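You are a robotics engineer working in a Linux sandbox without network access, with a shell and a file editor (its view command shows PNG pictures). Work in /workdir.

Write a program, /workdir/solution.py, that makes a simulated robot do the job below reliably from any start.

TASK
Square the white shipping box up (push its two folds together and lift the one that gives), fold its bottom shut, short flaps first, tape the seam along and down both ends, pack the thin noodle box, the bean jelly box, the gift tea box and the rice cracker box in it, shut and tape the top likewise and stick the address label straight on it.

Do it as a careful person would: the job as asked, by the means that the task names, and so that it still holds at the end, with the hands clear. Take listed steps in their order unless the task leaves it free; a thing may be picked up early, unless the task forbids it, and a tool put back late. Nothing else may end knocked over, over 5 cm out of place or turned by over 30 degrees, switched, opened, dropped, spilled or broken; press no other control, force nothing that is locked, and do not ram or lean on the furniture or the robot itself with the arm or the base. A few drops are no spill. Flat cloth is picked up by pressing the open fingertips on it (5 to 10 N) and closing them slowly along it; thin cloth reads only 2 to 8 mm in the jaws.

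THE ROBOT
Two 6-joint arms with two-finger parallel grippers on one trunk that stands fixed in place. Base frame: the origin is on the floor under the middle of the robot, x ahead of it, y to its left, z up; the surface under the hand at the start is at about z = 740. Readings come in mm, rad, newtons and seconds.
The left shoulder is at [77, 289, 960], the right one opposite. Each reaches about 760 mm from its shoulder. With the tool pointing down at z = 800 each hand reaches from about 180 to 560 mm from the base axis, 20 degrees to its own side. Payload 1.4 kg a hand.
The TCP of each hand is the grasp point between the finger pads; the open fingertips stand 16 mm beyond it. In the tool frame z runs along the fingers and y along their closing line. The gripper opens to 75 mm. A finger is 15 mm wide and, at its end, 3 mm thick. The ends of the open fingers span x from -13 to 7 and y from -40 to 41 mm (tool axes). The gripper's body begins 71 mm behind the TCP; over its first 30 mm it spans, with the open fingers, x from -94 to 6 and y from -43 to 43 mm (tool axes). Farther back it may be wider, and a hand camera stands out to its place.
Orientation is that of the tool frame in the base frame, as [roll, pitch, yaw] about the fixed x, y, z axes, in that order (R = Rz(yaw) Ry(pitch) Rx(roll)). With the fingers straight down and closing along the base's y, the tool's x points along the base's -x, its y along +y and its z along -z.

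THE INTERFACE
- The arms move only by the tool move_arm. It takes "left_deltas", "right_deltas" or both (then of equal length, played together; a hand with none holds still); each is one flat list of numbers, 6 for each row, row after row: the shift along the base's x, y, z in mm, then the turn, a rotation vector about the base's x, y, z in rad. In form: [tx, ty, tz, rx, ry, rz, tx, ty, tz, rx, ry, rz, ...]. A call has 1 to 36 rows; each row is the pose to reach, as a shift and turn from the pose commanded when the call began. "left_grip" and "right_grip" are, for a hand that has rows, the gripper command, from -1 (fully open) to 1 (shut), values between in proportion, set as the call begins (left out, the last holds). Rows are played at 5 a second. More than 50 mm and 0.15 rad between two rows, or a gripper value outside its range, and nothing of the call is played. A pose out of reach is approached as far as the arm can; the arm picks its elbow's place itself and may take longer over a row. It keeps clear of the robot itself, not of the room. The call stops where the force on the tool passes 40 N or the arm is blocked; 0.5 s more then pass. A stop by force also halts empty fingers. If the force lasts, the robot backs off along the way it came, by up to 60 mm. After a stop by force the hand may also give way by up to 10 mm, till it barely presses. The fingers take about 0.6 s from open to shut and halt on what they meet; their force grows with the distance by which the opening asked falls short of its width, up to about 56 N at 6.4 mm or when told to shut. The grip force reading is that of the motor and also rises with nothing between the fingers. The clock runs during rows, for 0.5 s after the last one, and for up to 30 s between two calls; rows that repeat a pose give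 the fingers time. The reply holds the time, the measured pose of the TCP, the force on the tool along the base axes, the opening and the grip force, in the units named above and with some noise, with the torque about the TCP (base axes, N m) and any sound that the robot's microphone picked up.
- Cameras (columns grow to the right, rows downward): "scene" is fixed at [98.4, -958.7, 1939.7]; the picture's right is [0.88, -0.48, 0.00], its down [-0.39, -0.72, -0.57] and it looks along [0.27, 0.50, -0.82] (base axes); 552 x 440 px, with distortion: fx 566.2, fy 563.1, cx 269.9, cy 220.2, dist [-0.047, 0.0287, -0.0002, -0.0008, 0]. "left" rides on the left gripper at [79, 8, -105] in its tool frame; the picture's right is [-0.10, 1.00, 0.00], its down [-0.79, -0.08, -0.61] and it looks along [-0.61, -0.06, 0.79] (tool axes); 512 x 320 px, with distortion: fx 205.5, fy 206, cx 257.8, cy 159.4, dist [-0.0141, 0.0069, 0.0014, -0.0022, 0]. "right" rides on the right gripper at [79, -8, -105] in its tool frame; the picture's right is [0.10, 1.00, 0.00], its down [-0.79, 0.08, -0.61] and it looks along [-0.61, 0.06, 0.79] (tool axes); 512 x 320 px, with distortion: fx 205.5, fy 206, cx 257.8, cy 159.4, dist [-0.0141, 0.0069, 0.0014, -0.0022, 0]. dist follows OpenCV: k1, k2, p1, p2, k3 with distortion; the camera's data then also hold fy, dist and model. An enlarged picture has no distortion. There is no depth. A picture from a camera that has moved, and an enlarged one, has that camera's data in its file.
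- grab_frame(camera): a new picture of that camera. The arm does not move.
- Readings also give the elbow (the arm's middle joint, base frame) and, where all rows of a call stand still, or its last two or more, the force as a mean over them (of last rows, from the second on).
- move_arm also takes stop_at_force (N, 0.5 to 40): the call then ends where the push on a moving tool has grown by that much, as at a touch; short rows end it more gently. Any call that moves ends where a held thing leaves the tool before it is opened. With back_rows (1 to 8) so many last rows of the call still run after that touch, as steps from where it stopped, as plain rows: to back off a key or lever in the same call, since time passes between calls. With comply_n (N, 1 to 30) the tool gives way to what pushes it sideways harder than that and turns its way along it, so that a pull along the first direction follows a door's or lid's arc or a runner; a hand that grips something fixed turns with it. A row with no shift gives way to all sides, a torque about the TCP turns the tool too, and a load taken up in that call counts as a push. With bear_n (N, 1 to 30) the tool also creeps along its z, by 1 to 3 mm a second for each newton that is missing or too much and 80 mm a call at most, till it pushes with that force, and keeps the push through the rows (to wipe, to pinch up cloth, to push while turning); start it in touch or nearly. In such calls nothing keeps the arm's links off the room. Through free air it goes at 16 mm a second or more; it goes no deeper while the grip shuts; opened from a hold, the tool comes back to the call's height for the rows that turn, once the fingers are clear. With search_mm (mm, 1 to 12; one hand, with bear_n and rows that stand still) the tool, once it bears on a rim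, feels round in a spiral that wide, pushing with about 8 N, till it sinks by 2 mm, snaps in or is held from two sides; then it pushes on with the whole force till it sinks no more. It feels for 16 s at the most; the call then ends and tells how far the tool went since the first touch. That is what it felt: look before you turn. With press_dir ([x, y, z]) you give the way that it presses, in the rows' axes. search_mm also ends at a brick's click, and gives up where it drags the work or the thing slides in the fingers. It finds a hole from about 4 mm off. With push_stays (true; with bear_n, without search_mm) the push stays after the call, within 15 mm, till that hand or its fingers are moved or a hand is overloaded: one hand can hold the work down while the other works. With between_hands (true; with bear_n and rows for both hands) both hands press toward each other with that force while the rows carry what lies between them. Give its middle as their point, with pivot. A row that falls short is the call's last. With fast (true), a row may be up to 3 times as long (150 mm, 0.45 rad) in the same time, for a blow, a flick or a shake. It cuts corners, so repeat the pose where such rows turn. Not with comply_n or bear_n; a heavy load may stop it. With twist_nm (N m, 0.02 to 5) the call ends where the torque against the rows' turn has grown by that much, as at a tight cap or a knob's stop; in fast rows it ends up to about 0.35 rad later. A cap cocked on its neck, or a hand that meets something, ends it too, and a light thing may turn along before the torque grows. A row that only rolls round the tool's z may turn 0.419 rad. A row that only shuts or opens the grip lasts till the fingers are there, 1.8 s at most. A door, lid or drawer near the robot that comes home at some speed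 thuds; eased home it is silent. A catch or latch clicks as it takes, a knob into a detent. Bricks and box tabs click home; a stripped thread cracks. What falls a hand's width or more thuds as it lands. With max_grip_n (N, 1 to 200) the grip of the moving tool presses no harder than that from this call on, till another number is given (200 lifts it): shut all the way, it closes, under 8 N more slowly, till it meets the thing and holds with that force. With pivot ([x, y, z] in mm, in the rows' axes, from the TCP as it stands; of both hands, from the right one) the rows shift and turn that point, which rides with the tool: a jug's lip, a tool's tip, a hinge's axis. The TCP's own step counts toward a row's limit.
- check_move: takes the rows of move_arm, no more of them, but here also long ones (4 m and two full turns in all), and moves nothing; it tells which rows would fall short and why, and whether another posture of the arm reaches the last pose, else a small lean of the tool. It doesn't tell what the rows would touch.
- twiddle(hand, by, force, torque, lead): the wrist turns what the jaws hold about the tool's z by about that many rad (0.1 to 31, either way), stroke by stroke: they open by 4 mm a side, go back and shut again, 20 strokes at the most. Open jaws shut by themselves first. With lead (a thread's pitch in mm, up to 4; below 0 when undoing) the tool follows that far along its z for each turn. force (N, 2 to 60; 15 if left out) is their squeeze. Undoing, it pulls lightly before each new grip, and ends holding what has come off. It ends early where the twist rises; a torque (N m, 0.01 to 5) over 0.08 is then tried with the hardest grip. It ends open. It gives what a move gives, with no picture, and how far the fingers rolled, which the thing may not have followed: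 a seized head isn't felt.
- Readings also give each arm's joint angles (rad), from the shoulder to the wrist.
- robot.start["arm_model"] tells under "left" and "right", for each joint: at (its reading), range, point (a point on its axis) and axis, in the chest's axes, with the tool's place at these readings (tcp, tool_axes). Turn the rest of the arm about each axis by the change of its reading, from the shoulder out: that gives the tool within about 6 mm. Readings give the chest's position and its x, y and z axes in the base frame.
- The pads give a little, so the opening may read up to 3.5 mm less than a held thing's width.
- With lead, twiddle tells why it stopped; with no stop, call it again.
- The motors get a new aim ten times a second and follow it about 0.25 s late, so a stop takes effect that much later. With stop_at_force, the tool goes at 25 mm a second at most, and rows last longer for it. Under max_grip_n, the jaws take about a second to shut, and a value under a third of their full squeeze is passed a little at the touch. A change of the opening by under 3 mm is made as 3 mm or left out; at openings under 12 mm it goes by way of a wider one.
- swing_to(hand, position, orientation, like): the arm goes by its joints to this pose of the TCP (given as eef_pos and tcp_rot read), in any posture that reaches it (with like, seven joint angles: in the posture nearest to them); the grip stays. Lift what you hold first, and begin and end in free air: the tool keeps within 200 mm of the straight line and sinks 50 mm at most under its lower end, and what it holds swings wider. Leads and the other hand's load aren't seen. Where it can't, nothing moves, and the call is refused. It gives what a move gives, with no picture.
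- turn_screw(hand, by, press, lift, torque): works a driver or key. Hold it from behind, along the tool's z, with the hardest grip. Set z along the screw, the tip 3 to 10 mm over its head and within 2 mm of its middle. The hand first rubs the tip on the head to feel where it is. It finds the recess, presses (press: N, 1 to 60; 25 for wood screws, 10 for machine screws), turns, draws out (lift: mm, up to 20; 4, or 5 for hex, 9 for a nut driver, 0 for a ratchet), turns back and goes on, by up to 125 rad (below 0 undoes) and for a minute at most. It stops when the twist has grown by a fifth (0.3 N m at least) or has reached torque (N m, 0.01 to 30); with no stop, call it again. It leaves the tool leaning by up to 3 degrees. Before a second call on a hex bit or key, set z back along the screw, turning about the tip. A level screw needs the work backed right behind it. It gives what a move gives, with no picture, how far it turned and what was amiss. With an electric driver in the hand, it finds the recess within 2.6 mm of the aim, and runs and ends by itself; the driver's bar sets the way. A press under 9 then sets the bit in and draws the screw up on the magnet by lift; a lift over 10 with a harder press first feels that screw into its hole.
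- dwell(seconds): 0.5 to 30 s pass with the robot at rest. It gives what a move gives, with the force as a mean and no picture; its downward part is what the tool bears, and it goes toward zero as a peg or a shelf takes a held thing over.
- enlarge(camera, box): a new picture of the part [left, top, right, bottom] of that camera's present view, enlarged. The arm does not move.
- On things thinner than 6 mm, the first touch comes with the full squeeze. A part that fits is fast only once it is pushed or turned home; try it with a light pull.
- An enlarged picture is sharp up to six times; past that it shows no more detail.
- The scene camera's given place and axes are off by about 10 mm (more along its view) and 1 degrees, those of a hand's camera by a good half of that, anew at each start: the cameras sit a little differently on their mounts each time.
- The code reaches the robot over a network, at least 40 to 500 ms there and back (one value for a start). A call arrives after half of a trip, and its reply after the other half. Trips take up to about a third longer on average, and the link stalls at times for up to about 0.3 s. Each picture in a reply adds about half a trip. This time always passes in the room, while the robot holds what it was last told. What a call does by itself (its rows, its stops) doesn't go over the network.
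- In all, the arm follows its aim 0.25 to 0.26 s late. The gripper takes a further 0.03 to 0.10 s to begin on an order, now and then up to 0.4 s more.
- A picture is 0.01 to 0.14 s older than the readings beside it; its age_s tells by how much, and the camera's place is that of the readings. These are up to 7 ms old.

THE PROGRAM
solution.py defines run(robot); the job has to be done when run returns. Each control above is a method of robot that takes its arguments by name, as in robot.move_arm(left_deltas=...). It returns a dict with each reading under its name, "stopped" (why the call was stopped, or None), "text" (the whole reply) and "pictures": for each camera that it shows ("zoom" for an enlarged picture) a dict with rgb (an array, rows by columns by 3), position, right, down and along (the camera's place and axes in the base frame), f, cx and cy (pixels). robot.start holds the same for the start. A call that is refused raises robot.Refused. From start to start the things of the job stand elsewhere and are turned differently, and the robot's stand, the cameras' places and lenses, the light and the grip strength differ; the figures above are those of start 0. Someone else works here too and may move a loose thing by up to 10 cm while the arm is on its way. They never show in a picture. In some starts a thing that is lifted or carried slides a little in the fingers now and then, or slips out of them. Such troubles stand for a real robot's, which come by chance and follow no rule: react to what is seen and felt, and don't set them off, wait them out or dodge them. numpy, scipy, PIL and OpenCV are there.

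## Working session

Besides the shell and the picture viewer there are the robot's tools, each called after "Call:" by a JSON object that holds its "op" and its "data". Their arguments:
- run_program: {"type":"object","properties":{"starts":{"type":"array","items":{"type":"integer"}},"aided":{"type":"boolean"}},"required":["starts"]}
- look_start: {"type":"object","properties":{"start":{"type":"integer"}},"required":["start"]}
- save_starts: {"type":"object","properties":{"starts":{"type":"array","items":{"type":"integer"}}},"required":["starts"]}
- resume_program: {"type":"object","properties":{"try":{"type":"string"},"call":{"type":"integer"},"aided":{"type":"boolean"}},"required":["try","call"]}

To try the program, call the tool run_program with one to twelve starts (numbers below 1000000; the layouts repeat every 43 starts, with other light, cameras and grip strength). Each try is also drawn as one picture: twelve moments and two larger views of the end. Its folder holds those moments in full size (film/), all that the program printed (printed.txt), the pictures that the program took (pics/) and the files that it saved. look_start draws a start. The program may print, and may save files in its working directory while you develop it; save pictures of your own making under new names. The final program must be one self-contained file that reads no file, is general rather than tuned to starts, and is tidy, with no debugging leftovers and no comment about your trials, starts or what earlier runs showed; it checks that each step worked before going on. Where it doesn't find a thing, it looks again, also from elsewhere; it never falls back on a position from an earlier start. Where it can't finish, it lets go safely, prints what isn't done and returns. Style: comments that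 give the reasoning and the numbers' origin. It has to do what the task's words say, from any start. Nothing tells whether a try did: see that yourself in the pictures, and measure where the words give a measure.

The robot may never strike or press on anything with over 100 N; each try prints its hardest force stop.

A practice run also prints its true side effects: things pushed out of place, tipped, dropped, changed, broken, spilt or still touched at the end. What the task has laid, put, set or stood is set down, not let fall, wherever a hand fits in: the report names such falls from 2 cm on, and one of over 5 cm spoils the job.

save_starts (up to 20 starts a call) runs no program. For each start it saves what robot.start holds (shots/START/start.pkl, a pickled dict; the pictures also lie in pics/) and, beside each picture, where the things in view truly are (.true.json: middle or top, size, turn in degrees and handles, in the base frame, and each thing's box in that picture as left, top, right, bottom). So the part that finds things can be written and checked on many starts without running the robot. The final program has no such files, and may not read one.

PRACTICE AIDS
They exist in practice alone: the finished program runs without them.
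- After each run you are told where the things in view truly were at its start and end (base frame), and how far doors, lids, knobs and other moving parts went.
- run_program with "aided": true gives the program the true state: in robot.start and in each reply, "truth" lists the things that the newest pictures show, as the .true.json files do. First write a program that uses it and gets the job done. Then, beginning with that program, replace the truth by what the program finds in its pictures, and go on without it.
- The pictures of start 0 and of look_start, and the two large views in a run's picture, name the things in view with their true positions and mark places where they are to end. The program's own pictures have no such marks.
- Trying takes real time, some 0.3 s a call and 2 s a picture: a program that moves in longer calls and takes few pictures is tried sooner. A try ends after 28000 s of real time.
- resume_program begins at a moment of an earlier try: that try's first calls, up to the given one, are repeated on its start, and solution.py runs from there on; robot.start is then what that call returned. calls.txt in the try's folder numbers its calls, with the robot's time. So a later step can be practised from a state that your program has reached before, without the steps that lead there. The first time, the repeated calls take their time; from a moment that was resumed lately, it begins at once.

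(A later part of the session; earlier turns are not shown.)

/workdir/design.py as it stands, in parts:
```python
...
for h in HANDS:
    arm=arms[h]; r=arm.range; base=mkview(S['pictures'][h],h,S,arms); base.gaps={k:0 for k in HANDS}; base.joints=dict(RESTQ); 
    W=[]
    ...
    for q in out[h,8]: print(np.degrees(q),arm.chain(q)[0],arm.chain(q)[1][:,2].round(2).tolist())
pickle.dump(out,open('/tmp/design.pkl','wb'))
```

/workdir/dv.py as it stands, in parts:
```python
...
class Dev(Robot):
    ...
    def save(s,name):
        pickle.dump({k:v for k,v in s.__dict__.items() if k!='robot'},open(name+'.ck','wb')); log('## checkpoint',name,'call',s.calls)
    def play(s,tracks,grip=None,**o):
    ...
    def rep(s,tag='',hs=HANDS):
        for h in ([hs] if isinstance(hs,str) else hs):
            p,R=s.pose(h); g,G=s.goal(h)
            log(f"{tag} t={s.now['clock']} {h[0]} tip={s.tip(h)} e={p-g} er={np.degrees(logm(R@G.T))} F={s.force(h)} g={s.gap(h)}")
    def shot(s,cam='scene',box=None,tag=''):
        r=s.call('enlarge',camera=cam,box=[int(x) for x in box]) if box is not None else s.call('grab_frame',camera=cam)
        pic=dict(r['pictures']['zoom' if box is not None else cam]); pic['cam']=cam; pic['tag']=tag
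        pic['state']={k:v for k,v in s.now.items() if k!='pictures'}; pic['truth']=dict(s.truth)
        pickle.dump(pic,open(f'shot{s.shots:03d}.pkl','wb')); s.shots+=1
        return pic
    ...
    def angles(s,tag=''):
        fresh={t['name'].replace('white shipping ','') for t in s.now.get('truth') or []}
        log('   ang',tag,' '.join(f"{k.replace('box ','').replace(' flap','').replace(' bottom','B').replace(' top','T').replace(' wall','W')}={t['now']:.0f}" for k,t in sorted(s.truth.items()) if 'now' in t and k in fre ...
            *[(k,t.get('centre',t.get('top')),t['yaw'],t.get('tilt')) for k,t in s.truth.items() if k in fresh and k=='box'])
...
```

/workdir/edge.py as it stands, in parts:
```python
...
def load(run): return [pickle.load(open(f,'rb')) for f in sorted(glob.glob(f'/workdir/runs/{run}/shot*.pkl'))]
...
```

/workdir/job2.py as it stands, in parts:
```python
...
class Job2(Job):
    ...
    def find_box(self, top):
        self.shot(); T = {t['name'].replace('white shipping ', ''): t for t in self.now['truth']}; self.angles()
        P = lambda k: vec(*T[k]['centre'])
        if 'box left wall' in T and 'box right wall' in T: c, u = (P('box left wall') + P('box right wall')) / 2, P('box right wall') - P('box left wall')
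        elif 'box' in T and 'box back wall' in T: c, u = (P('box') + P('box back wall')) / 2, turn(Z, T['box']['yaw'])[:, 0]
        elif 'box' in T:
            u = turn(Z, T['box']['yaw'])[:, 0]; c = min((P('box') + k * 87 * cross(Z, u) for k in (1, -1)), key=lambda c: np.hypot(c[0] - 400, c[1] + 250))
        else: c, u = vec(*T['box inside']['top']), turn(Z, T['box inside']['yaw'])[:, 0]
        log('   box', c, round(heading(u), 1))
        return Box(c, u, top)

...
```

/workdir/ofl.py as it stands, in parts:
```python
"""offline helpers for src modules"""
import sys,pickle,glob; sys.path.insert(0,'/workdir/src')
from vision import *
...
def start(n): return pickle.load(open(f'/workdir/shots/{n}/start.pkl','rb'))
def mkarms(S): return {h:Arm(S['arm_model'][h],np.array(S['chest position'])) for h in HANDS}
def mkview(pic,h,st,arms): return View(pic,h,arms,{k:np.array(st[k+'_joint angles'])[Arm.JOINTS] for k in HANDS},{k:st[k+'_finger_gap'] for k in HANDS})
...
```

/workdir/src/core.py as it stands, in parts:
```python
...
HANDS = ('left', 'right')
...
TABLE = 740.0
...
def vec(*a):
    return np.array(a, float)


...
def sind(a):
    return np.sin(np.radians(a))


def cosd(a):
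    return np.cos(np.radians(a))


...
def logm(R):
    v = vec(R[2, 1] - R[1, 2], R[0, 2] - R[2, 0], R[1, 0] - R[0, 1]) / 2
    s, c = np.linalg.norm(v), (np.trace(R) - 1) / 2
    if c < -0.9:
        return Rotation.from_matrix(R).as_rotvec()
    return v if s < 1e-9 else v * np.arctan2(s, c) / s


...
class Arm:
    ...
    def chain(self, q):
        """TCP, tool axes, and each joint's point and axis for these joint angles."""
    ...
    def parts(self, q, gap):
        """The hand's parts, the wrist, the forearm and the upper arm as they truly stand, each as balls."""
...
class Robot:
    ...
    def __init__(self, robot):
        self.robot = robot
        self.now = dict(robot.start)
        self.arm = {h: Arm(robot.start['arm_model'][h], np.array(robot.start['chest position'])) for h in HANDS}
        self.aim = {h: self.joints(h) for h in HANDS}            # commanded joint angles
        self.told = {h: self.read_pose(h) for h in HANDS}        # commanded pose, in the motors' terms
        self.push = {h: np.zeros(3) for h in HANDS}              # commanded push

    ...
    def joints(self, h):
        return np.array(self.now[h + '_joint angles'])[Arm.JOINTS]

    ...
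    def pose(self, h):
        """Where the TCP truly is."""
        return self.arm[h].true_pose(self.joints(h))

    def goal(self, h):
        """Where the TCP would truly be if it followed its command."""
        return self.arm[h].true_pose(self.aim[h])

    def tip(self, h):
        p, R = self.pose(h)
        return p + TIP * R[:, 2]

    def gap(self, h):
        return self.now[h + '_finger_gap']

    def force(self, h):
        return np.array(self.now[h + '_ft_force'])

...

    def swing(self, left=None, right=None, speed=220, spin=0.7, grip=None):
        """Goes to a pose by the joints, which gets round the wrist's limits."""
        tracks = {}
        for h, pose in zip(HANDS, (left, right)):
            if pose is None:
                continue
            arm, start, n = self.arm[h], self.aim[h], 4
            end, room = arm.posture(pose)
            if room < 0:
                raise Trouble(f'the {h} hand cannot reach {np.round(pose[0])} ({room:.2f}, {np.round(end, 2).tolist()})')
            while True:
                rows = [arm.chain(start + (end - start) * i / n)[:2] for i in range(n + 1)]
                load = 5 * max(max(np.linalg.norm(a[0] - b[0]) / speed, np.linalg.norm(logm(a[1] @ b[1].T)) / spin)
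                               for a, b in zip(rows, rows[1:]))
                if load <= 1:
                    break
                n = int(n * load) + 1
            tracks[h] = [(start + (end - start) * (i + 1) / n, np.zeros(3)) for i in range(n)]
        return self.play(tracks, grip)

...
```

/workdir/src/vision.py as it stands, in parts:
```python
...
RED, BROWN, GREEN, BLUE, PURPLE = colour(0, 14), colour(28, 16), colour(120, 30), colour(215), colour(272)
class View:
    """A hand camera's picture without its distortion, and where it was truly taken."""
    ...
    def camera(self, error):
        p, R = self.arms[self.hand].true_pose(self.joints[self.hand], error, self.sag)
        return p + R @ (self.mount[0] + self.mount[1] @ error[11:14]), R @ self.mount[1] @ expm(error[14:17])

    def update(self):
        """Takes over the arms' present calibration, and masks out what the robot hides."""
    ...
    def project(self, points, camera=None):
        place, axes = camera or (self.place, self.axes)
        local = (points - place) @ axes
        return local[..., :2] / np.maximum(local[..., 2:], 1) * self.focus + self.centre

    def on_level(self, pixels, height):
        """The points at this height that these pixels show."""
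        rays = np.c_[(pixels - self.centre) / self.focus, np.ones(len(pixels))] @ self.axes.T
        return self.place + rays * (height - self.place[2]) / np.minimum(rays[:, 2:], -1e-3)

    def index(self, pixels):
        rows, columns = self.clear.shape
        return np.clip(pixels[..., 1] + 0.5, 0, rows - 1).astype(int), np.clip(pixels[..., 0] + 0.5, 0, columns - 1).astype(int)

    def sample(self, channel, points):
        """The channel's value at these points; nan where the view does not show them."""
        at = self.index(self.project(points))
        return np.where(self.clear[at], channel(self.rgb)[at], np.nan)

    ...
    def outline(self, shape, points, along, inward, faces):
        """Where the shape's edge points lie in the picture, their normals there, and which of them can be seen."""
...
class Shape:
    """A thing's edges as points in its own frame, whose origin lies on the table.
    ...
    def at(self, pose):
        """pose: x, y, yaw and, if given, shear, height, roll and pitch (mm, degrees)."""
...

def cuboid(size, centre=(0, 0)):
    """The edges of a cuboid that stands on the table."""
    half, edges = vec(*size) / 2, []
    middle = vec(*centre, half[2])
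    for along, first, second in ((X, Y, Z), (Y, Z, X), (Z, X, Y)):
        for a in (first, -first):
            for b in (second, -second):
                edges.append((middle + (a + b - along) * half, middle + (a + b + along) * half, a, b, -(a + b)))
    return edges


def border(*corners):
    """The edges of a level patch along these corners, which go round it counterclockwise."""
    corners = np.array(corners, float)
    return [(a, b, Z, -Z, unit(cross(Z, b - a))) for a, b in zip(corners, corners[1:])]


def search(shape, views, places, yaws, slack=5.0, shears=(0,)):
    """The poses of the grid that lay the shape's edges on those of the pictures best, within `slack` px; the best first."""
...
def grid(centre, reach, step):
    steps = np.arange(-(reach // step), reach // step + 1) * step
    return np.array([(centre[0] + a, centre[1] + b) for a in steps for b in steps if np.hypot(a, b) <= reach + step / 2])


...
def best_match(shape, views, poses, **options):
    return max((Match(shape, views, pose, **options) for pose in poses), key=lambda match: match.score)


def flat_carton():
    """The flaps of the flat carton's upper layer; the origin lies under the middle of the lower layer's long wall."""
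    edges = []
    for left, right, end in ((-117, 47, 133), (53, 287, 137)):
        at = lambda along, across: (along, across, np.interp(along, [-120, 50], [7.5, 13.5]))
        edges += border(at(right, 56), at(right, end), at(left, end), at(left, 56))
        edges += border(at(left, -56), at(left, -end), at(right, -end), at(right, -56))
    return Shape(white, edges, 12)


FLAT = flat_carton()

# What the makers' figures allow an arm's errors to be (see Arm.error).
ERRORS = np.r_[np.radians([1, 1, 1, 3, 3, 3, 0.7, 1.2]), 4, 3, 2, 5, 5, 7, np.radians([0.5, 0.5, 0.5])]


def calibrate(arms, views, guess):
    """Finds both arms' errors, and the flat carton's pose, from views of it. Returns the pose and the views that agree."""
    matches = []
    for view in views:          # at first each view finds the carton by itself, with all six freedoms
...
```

View /workdir/v/a.png

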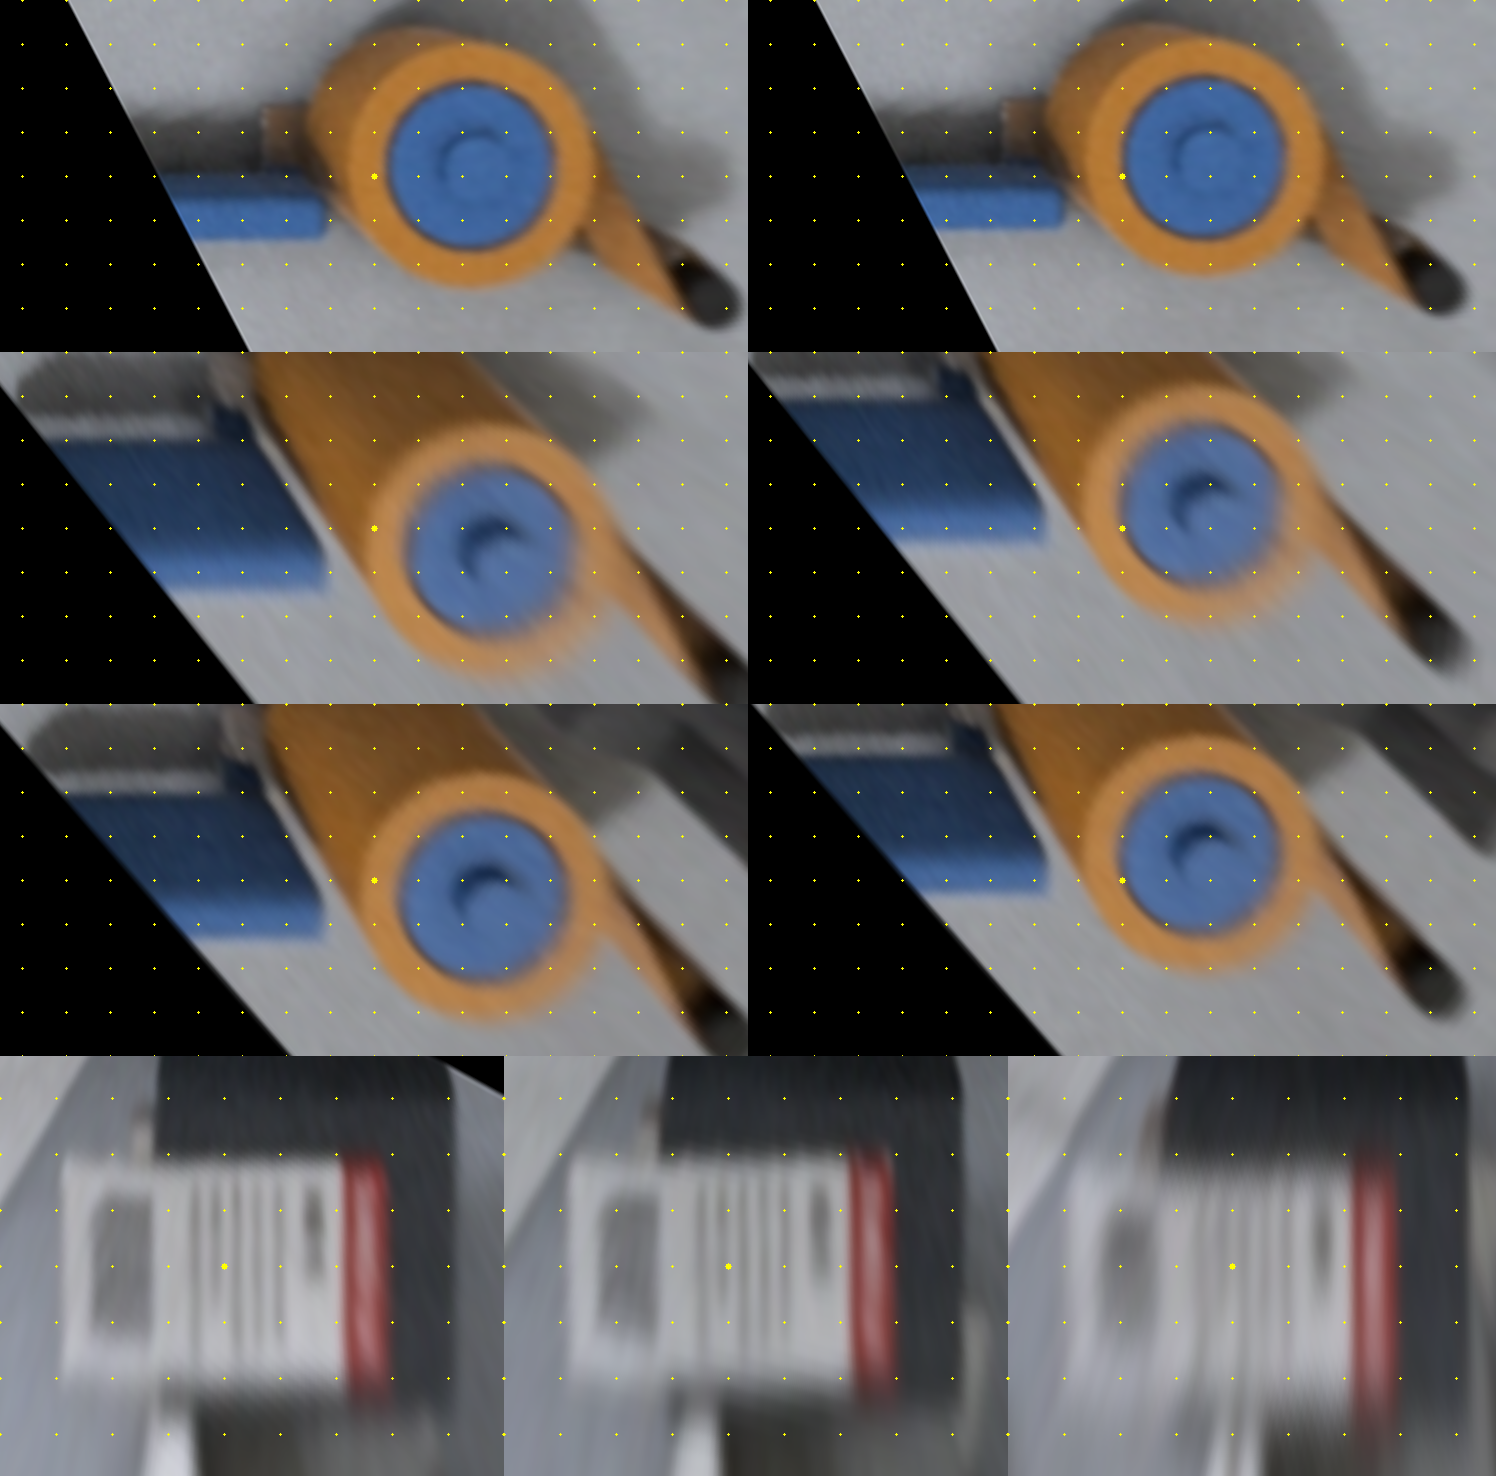

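```bash
cd /workdir && cat > design2.py <<'E'
from ofl import *
import itertools
rng=np.random.default_rng(5)
S=start(0); arms=mkarms(S); D=pickle.load(open('/tmp/design.pkl','rb'))
RESTQ={'left':np.radians([30,-10,100,60,90,0]),'right':np.radians([-70,-10,100,60,90,0])}
def safe(h,q,m=0):
    P=arms[h].parts(q,0); B=np.vstack(P[:7]); H=np.vstack(P[:6])
    return (B[:,2]-B[:,3]).min()>860-m and (B[:,0]+B[:,3]-0.5*(B[:,2]-740)).max()<490+m and (H[:,0]-H[:,3]).min()>140-m and (B[:,1].min()>-200 if h=='left' else B[:,1].max()<100)
for h in HANDS:
    arm=arms[h]; r=arm.range; v=mkview(S['pictures'][h],h,S,arms); v.gaps={k:0 for k in HANDS}; v.joints=dict(RESTQ); v.joints[h]=np.radians([0,10,80,80,90,0]); v.update()
    def put(q): v.joints[h]=q; v.sag=arm.sag(q); v.place,v.axes=v.camera(np.zeros(17))
    C=[]
    while len(C)<5000:
        q=np.radians(5*np.round(rng.uniform([-70,-45,40,-60,35,-105],[60,60,160,75,145,105])/5)); p,R=arm.chain(q)[:2]
        if 900<p[2]<1180 and R[2,2]<-0.2 and safe(h,q): C.append(q)
    boxes=[(Shape(white,cuboid((247,177,H)),20,False),(x,y,-90)) for H in (104,190,274) for x,y in ((370,-170),(440,-170),(370,-290),(440,-290))]
    def watch(q):
        B=np.vstack(arm.parts(q,75)[:6])
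        if ((B[:,1]-B[:,3]).min()<170 if h=='left' else (B[:,1]+B[:,3]).max()>-540) or (B[:,2]-B[:,3]).min()<930: return -1
        put(q); s=[]
        for sh,p in boxes:
            P=sh.at(p); s.append(v.outline(sh,*P)[2].sum()/(0.75*len(P[0])))
        d=np.linalg.norm(v.place-vec(400,-230,850))
        return np.mean(s)+0.5*min(s)-d/1500+0.001*(v.place[2]-1000)
    W=sorted(C,key=watch)[-3:]
    for q in W: print(h,'watch',np.degrees(q),round(watch(q),2),arm.chain(q)[0],v.place)
    w=W[-1]
    if h=='left': P=np.array([(x,y,765) for x in range(220,720,25) for y in range(-80,410,25)])
    else: P=np.array([(x,y,775) for x in range(230,730,25) for y in range(-800,-380,25)]+[(x,y,740) for x in range(500,790,25) for y in range(-450,0,50)])
    def res(q):
        put(q); d=P-v.place; n=np.linalg.norm(d,axis=1)
        return v.clear[v.index(v.project(P))]*(d@v.axes[:,2]>30)*np.minimum((-d[:,2]/n)*(400/n)**2,0.8)
    tour=list(D[h,10])+[w]; A=np.array([res(q) for q in C])
    for k in range(2):
        have=sum(res(q) for q in tour); print('  cover',np.percentile(have,[0,5,25,50]).round(2).tolist())
        tour.insert(0,C[np.argmax(np.log(0.1+have+A).sum(1))])
    have=sum(res(q) for q in tour); print('  cover',np.percentile(have,[0,5,25,50]).round(2).tolist())
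    n=len(tour); cost=np.zeros((n,n))
    for i in range(n):
        for j in range(i):
            a,b=arm.chain(tour[i]),arm.chain(tour[j])
            cost[i,j]=cost[j,i]=max(np.linalg.norm(a[0]-b[0])/220,np.abs(tour[i]-tour[j]).max()/0.7)+50*(not all(safe(h,tour[i]+(tour[j]-tour[i])*s,15) for s in np.linspace(.1,.9,9)))
    best=None
    for _ in range(60):
        o=[n-1]+list(rng.permutation(n-1))+[n-1]; L=lambda o:sum(cost[a,b] for a,b in zip(o,o[1:])); imp=True
        while imp:
            imp=False
            for i in range(1,n-1):
                for j in range(i+1,n):
                    o2=o[:i]+o[i:j+1][::-1]+o[j+1:]
                    if L(o2)<L(o)-1e-9: o=o2; imp=True
        if best is None or L(o)<L(best): best=o
    print(h,round(L(best),1),[tuple(int(round(x)) for x in np.degrees(tour[i])) for i in best[1:]])
E
time python3 design2.py
```

```text
left watch [ 10. -15.  85.  65. 100. -50.] 1.09 [ 371.6  307.9 1171. ] [ 267.2  372.7 1218. ]
left watch [-10.  25.  55.  45.  40. -85.] 1.11 [ 605.1  295.1 1174.5] [ 577.1  424.1 1171.7]
left watch [-15. -20.  95.  70.  70. -45.] 1.16 [ 321.8  341.3 1114.1] [ 212.7  408.4 1147.1]
  cover [0.0, 0.74, 1.6, 2.33]
  cover [0.8, 1.45, 2.1, 2.94]
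  cover [0.8, 1.78, 2.72, 3.46]
left 19.4 [(-65, 5, 115, 45, 40, -100), (10, 25, 145, -60, 55, -80), (10, 10, 115, -10, 45, -85), (5, -20, 150, 10, 90, -45), (40, 0, 125, 40, 130, -100), (25, 20, 95, 55, 120, -70), (10, 50, 25, 70, 85, -60), (10, 50, 60, 70, 50, -20), (10, 5, 135, 15, 35, 70), (10, 15, 120, 70, 70, 15), (-50, 30, 105, 75, 55, -35), (5, 20, 110, 75, 40, -95), (-15, -20, 95, 70, 70, -45)]
right watch [-55.  15.  80.  60.  85. -75.] 0.31 [ 283.9 -668.5 1027.8] [ 182.2 -674.7 1107.3]
right watch [-55.  35.  45.  75.  45. 105.] 0.36 [ 456.9 -609.5 1136.2] [ 418.8 -587.3 1254.2]
right watch [-55.  30.  45.  70.  70. -95.] 0.42 [ 369.4 -714.7 1111.1] [ 263.5 -753.6 1173. ]
  cover [0.06, 0.11, 0.61, 1.02]
  cover [0.38, 0.58, 1.12, 1.75]
  cover [0.7, 0.93, 1.64, 2.44]
right 25.4 [(-35, 15, 160, -65, 70, -70), (-35, 0, 160, -50, 55, -70), (-45, 45, 70, 60, 35, -95), (-20, 15, 130, 65, 35, -55), (50, 20, 120, 70, 110, -15), (-50, 20, 130, 75, 45, 65), (-30, 30, 100, 65, 50, 95), (30, 35, 75, 75, 105, 90), (50, -5, 150, -10, 135, 90), (55, 35, 100, 35, 145, -100), (0, 40, 85, 75, 145, -70), (0, 40, 85, 75, 145, -70), (-55, 30, 45, 70, 70, -95)]
real	0m24.366s
user	0m24.388s
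sys	0m0.135s
```

```bash
cd /workdir && sed -i 's/^for h in HANDS:/for h in ["right"]:/; s/(B\[:,1\]+B\[:,3\]).max()>-540)/((B[:,1]+B[:,3]>-470)\&(B[:,2]-B[:,3]<1080)).any())/; s/900<p\[2\]<1180/900<p[2]<1260/; s/len(C)<5000/len(C)<12000/; s/tour.insert(0,C\[np.argmax(np.log(0.1+have+A).sum(1))\])/k_=np.argmax(np.log(0.1+have+A).sum(1)); tour.insert(0,C[k_]); A[[abs(c-C[k_]).max()<0.5 for c in C]]=0/; s/W=sorted(C,key=watch)\[-3:\]/W=sorted(C,key=watch)[-8:]/' design2.py && python3 design2.py
```

```text
right watch [ 10. -15.  90.  70. 120. -45.] 1.0 [ 338.6 -362.9 1152.5] [ 229.8 -382.7 1221.6]
right watch [-30.   0.  65.  70.  80. -90.] 1.01 [ 390.7 -507.9 1208.2] [ 293.2 -562.2 1273.6]
right watch [-55.   0. 100.  55.  55. -90.] 1.03 [ 321.5 -570.2 1026.9] [ 212.8 -632.6 1063.9]
right watch [-65.  20.  80.  75.  50. -90.] 1.05 [ 287.8 -615.5  995.6] [ 173.7 -673.5 1022.7]
right watch [-25. -10.  90.  65.  90. -75.] 1.06 [ 344.3 -479.7 1118. ] [ 247.1 -520.5 1194. ]
right watch [ -55.   10.   85.   70.   45. -100.] 1.08 [ 349.2 -561.6 1045.5] [ 252.5 -647.2 1067.2]
right watch [-25. -10.  75.  65.  80. -85.] 1.09 [ 377.  -463.8 1217. ] [ 274.9 -522.3 1272.2]
right watch [ 35. -10.  80.  75. 100. 105.] 1.18 [ 326.1  -98.1 1165.7] [ 238.5  -43.4 1244.1]
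  cover [0.03, 0.04, 0.27, 0.79]
  cover [0.17, 0.51, 0.94, 1.32]
  cover [0.65, 1.05, 1.51, 1.93]
right 26.2 [(50, -5, 150, -10, 135, 90), (30, 35, 75, 75, 105, 90), (-30, 30, 100, 65, 50, 95), (-50, 20, 130, 75, 45, 65), (-45, 45, 70, 60, 35, -95), (-20, 15, 130, 65, 35, -55), (50, 20, 120, 70, 110, -15), (55, 35, 100, 35, 145, -100), (-15, 15, 100, 60, 130, -95), (-15, 45, 80, 40, 145, -90), (-35, 0, 160, -50, 55, -70), (-35, 15, 160, -65, 70, -70), (35, -10, 80, 75, 100, 105)]
```

```bash
cd /workdir/src && python3 - <<'E'
s=open('core.py').read()
s=s.replace('''        """Goes to a pose by the joints, which gets round the wrist's limits."""''','''        """Goes to a pose, or to joint angles, by the joints, which gets round the wrist's limits."""''')
s=s.replace('''            end, room = arm.posture(pose)
            if room < 0:''','''            end, room = arm.posture(pose) if isinstance(pose, tuple) else (pose, 0)
            if room < 0:''')
s=s.replace("def swing(self, left=None, right=None, speed=220, spin=0.7, grip=None):","def swing(self, left=None, right=None, speed=220, spin=0.7, hold=0, grip=None):")
s=s.replace("tracks[h] = [(start + (end - start) * (i + 1) / n, np.zeros(3)) for i in range(n)]","tracks[h] = [(start + (end - start) * min(1, (i + 1) / n), np.zeros(3)) for i in range(n + hold)]")
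open('core.py','w').write(s)
s=open('vision.py').read()
s=s.replace('''def cuboid(size, centre=(0, 0)):
    """The edges of a cuboid that stands on the table."""
    half, edges = vec(*size) / 2, []
    middle = vec(*centre, half[2])''','''def cuboid(size, foot=(0, 0, 0)):
    """The edges of a cuboid whose underside's middle is at `foot`."""
    half, edges = vec(*size) / 2, []
    middle = vec(*foot) + half * Z''')
s=s.replace('''def flat_carton():''','''def locate(shape, views, height, yaws, channel=None, reach=45, allowed=lambda p: True):
    """Finds a coloured thing anywhere on the table: patches of its colour tell where to try its shape."""
    spots = []
    for view in views:
        strong = np.uint8(((channel or shape.channel)(view.rgb) > 0.2) & view.clear)
        _, _, stats, middles = cv2.connectedComponentsWithStats(cv2.morphologyEx(strong, cv2.MORPH_CLOSE, np.ones((5, 5))))
        for p, area in zip(view.on_level(middles[1:], TABLE + height), stats[1:, cv2.CC_STAT_AREA]):
            if 15 < area < 25000 and 170 < p[0] < 820 and -900 < p[1] < 500 and allowed(p):
                spots.append(p)
    spots, matches = np.array(spots), []
    while len(spots) and len(matches) < 4:
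        near = np.linalg.norm(spots - spots[:, None], axis=2) < 35
        group = near[near.sum(1).argmax()]
        p, spots = spots[group].mean(0), spots[~group]
        close = sorted(views, key=lambda view: -view.detail(p))[:4]
        matches.append(best_match(shape, close, search(shape, close, grid(p, reach, 7), yaws, slack=4)))
    return max((m for m in matches if allowed(m.pose)), key=lambda m: m.score, default=None)


def flat_carton():''')
s=s.replace('''    def sample(self, channel, points):''','''    def detail(self, p):
        """How well the view shows the surroundings of a place on the table."""
        points = p + np.array([(a, b, 0) for a in (-50, 0, 50) for b in (-50, 0, 50)])
        sight = p - self.place
        shown = self.clear[self.index(self.project(points))].mean() * (sight @ self.axes[:, 2] > 30)
        return shown ** 2 * abs(sight[2]) / np.linalg.norm(sight) ** 3

    def sample(self, channel, points):''')
s=s.replace('''FLAT = flat_carton()
''','''FLAT = flat_carton()
# The gun's blue handle and hub; its x points from the handle to the roller.
GUN = Shape(BLUE, cuboid((128, 22, 32), (-89.5, -18, 13))
            + border(*[(37.5 + 36.5 * cosd(a), 9 + 36.5 * sind(a), 55) for a in range(0, 361, 18)]), 10)
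# The white of the label on its feeder; its x points to the red band, which takes the last 14 of its 114 mm.
LABEL = Shape(white, border((43, -38, 75), (43, 38, 75), (-57, 38, 75), (-57, -38, 75), (43, -38, 75)), 8)
GOODS = {'thin noodle box': ((140, 48, 28), BLUE), 'bean jelly box': ((130, 40, 30), PURPLE),
         'gift tea box': ((100, 52, 40), GREEN), 'rice cracker box': ((90, 54, 40), BROWN)}
''')
open('vision.py','w').write(s)
E
cat > survey.py <<'E'
from vision import *

# ---------------------------------------------------------------- the job

# Joint angles (degrees) at which a hand is out of the other's way and its camera shows the working place.
WATCH = {'left': (-15, -20, 95, 70, 70, -45), 'right': (-55, 10, 85, 70, 45, -100)}
# Postures, all 120 mm or more over the table, that turn every joint widely and between them show the whole table.
TOUR = {'left': [(-65, 5, 115, 45, 40, -100), (10, 25, 145, -60, 55, -80), (10, 10, 115, -10, 45, -85), (5, -20, 150, 10, 90, -45),
                 (40, 0, 125, 40, 130, -100), (25, 20, 95, 55, 120, -70), (10, 50, 25, 70, 85, -60), (10, 50, 60, 70, 50, -20),
                 (10, 5, 135, 15, 35, 70), (10, 15, 120, 70, 70, 15), (-50, 30, 105, 75, 55, -35), (5, 20, 110, 75, 40, -95)],
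        'right': [(-45, 45, 70, 60, 35, -95), (-35, 15, 160, -65, 70, -70), (-35, 0, 160, -50, 55, -70), (-20, 15, 130, 65, 35, -55),
                  (-15, 15, 100, 60, 130, -95), (-15, 45, 80, 40, 145, -90), (55, 35, 100, 35, 145, -100), (50, 20, 120, 70, 110, -15),
                  (50, -5, 150, -10, 135, 90), (30, 35, 75, 75, 105, 90), (-30, 30, 100, 65, 50, 95), (-50, 20, 130, 75, 45, 65)]}


class Survey(Robot):
    def look(self, *hands):
        views = []
        for h in hands or HANDS:
            picture = self.call('grab_frame', camera=h)['pictures'][h]
            views.append(View(picture, h, self.arm, {k: self.joints(k) for k in HANDS}, {k: self.gap(k) for k in HANDS}))
        return views

    def rest(self, *hands):
        hands = hands or HANDS
        self.swing(**{h: np.radians(WATCH[h]) for h in hands}, hold=1, grip={h: 1 for h in hands})

    def tour(self):
        views = []
        for h in HANDS:
            for posture in TOUR[h]:
                self.swing(**{h: np.radians(posture)}, hold=2)
                views += self.look(h)
            self.rest(h)
        return views
E
cat > ../dev2.py <<'E'
"""development wrapper for the src modules"""
import sys; sys.path.insert(0,'/workdir/src')
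from survey import *
import pickle, os, time, traceback
np.set_printoptions(precision=1,suppress=True,linewidth=220)
_log=[None]
def log(*a):
    if _log[0] is None: _log[0]=open('log.txt','a')
    print(*a,file=_log[0],flush=True)
def dev(Base):
  class Dev(Base):
    def __init__(s,robot,state=None):
        if state is None: s.calls=0; s.truth={}; Base.__init__(s,robot); s.see(robot.start); s.scene=robot.start['pictures']['scene']
        else: s.__dict__.update(pickle.load(open(state,'rb'))); s.robot=robot
        s.shots=0
    def see(s,r):
        s.fresh=set()
        for t in r.get('truth') or []: k=t['name'].replace('white shipping ',''); s.truth[k]=t; s.fresh.add(k)
    def call(s,name,**a):
        r=Base.call(s,name,**a); s.calls+=1; s.see(r)
        for l in r['text'].split('\n'):
            if l.startswith('heard'): log('   ~',l,'call',s.calls)
        if name in ('grab_frame','enlarge'):
            pic=dict(r['pictures']['zoom' if name=='enlarge' else a['camera']]); pic['cam']=a['camera']
            pic['tag']='>'.join(f.name for f in traceback.extract_stack()[:-1] if '/src/' in f.filename and f.name not in ('look','<listcomp>'))[-40:]
            pic['state']={k:v for k,v in s.now.items() if k not in ('pictures','arm_model')}; pic['truth']=dict(s.truth); pic['fresh']=s.fresh; pic['error']={h:s.arm[h].error for h in HANDS}; pic['load']={h:s.arm[h].load for h in HANDS}; pic['call']=s.calls
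            pickle.dump(pic,open(f'shot{s.shots:03d}.pkl','wb')); s.shots+=1
        return r
    def save(s,name):
        pickle.dump({k:v for k,v in s.__dict__.items() if k!='robot'},open(name+'.ck','wb')); log('## checkpoint',name,'call',s.calls,'t',s.now['clock'])
    def play(s,tracks,grip=None,**o):
        why=Base.play(s,tracks,grip,**o)
        if why: log('   !',why[:170],'call',s.calls)
        return why
    def rep(s,tag='',hs=HANDS):
        for h in ([hs] if isinstance(hs,str) else hs):
            p,R=s.pose(h); g,G=s.goal(h)
            log(f"{tag} t={s.now['clock']} {h[0]} tip={s.tip(h)} e={p-g} er={np.degrees(logm(R@G.T))} F={s.force(h)} g={s.gap(h)}")
    def shot(s,cam='scene'): s.call('grab_frame',camera=cam)
    def zoom(s,p,size=300):
        c=s.scene; d=np.array(p)-c['position']; z=d@c['along']; u=c['cx']+c['f']*(d@c['right'])/z; v=c['cy']+c['f']*(d@c['down'])/z; k=size/2*c['f']/z
        s.call('enlarge',camera='scene',box=[int(x) for x in (max(0,u-k*1.25),max(0,v-k),min(552,u+k*1.25),min(440,v+k))])
    def angles(s,tag=''):
        log('   ang',tag,' '.join(f"{k.replace('box ','').replace(' flap','').replace(' bottom','B').replace(' top','T').replace(' wall','W')}={t['now']:.0f}" for k,t in sorted(s.truth.items()) if 'now' in t and k in s.fresh),
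            *[(k,t.get('centre',t.get('top')),t['yaw'],t.get('tilt')) for k,t in s.truth.items() if k in s.fresh and k=='box'])
  return Dev
E
cd .. && cat > /tmp/t.py <<'E'
import sys; sys.path.insert(0,'/workdir')
from ofl import *
from survey import *
arms=mkarms(start(0))
for h in HANDS:
    T=np.radians([WATCH[h]]+TOUR[h]+[WATCH[h]]); o=[]
    for a,b in zip(T,T[1:]):
        r=[]
        for s in np.linspace(0,1,12):
            P=arms[h].parts(a+(b-a)*s,0); B=np.vstack(P[:7]); H=np.vstack(P[:6]); r.append(((B[:,2]-B[:,3]).min(),-(B[:,0]+B[:,3]-0.5*(B[:,2]-740)).max(),(H[:,0]-H[:,3]).min(),B[:,1].min() if h=='left' else -B[:,1].max()))
        o.append(np.min(r,0))
    print(h,np.array(o).T.round())
E
(cd /tmp; python3 t.py)
cat > solution.py <<'E'
import sys; sys.path.insert(0,'/workdir')
from dev2 import *
def run(robot):
    b=dev(Survey)(robot); b.rest(); b.look(); b.tour(); b.look(); b.save('tour')
E
```

```text
left [[ 931.  857.  860.  875.  875.  936.  942.  873.  873.  868.  866.  866.  885.]
 [-224. -466. -448. -410. -293. -356. -489. -490. -476. -302. -303. -319. -311.]
 [ 146.  146.  254.  180.  180.  221.  350.  391.  229.  180.  146.  146.  172.]
 [ 279.  130.  113.  113.   91.   91.  122.  108.   78.   78.  193.  152.  152.]]
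right [[ 873.  816.  861.  802.  842.  868.  861.  852.  816.  869.  869.  864.  865.]
 [-415. -443. -342. -351. -304. -472. -489. -362. -285. -358. -392. -350. -225.]
 [ 207.  164.  156.  149.  149.  333.  247.  178.  118.  145.  323.  169.  150.]
 [ 355.  351.  312.  232.  232.  323.  -69.  -69.   15.  -11.   -1.  312.  312.]]
```

```bash
cd /tmp && cat > t.py <<'E'
import sys; sys.path.insert(0,'/workdir')
from ofl import *
from survey import *
arms=mkarms(start(0)); h='right'; arm=arms[h]; rng=np.random.default_rng(0)
tour=list(np.radians(TOUR[h]+[WATCH[h]])); n=len(tour); cost=np.zeros((n,n)); low=cost.copy()
for i in range(n):
    for j in range(i):
        a,b=arm.chain(tour[i]),arm.chain(tour[j]); r=[]
        for s in np.linspace(0,1,12):
            P=arm.parts(tour[i]+(tour[j]-tour[i])*s,0); B=np.vstack(P[:7]); H=np.vstack(P[:6]); r.append(min((B[:,2]-B[:,3]).min()-850,(H[:,0]-H[:,3]).min()-140))
        low[i,j]=low[j,i]=min(r)
        cost[i,j]=cost[j,i]=max(np.linalg.norm(a[0]-b[0])/220,np.abs(tour[i]-tour[j]).max()/0.7)+max(0,-min(r))
best=None
for _ in range(200):
    o=[n-1]+list(rng.permutation(n-1))+[n-1]; L=lambda o:sum(cost[a,b] for a,b in zip(o,o[1:])); imp=True
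    while imp:
        imp=False
        for i in range(1,n-1):
            for j in range(i+1,n):
                o2=o[:i]+o[i:j+1][::-1]+o[j+1:]
                if L(o2)<L(o)-1e-9: o=o2; imp=True
    if best is None or L(o)<L(best): best=o
T=[tuple(int(round(x)) for x in np.degrees(tour[i])) for i in best[1:-1]]
print(L(best),[round(low[a,b]) for a,b in zip(best,best[1:])],T)
s=open('/workdir/src/survey.py').read(); i=s.index("'right': [(-45"); j=s.index("]}",i)
s=s[:i]+"'right': ["+",\n                  ".join(", ".join(map(str,T[k:k+4])) for k in (0,4,8))+s[j:]
open('/workdir/src/survey.py','w').write(s)
E
python3 t.py
```

```text
26.84399929715004 [9, 11, 3, 18, 16, 2, 5, 5, 14, 14, 9, 9, 23] [(-35, 15, 160, -65, 70, -70), (-35, 0, 160, -50, 55, -70), (-15, 45, 80, 40, 145, -90), (-15, 15, 100, 60, 130, -95), (50, 20, 120, 70, 110, -15), (55, 35, 100, 35, 145, -100), (50, -5, 150, -10, 135, 90), (30, 35, 75, 75, 105, 90), (-50, 20, 130, 75, 45, 65), (-30, 30, 100, 65, 50, 95), (-20, 15, 130, 65, 35, -55), (-45, 45, 70, 60, 35, -95)]
```

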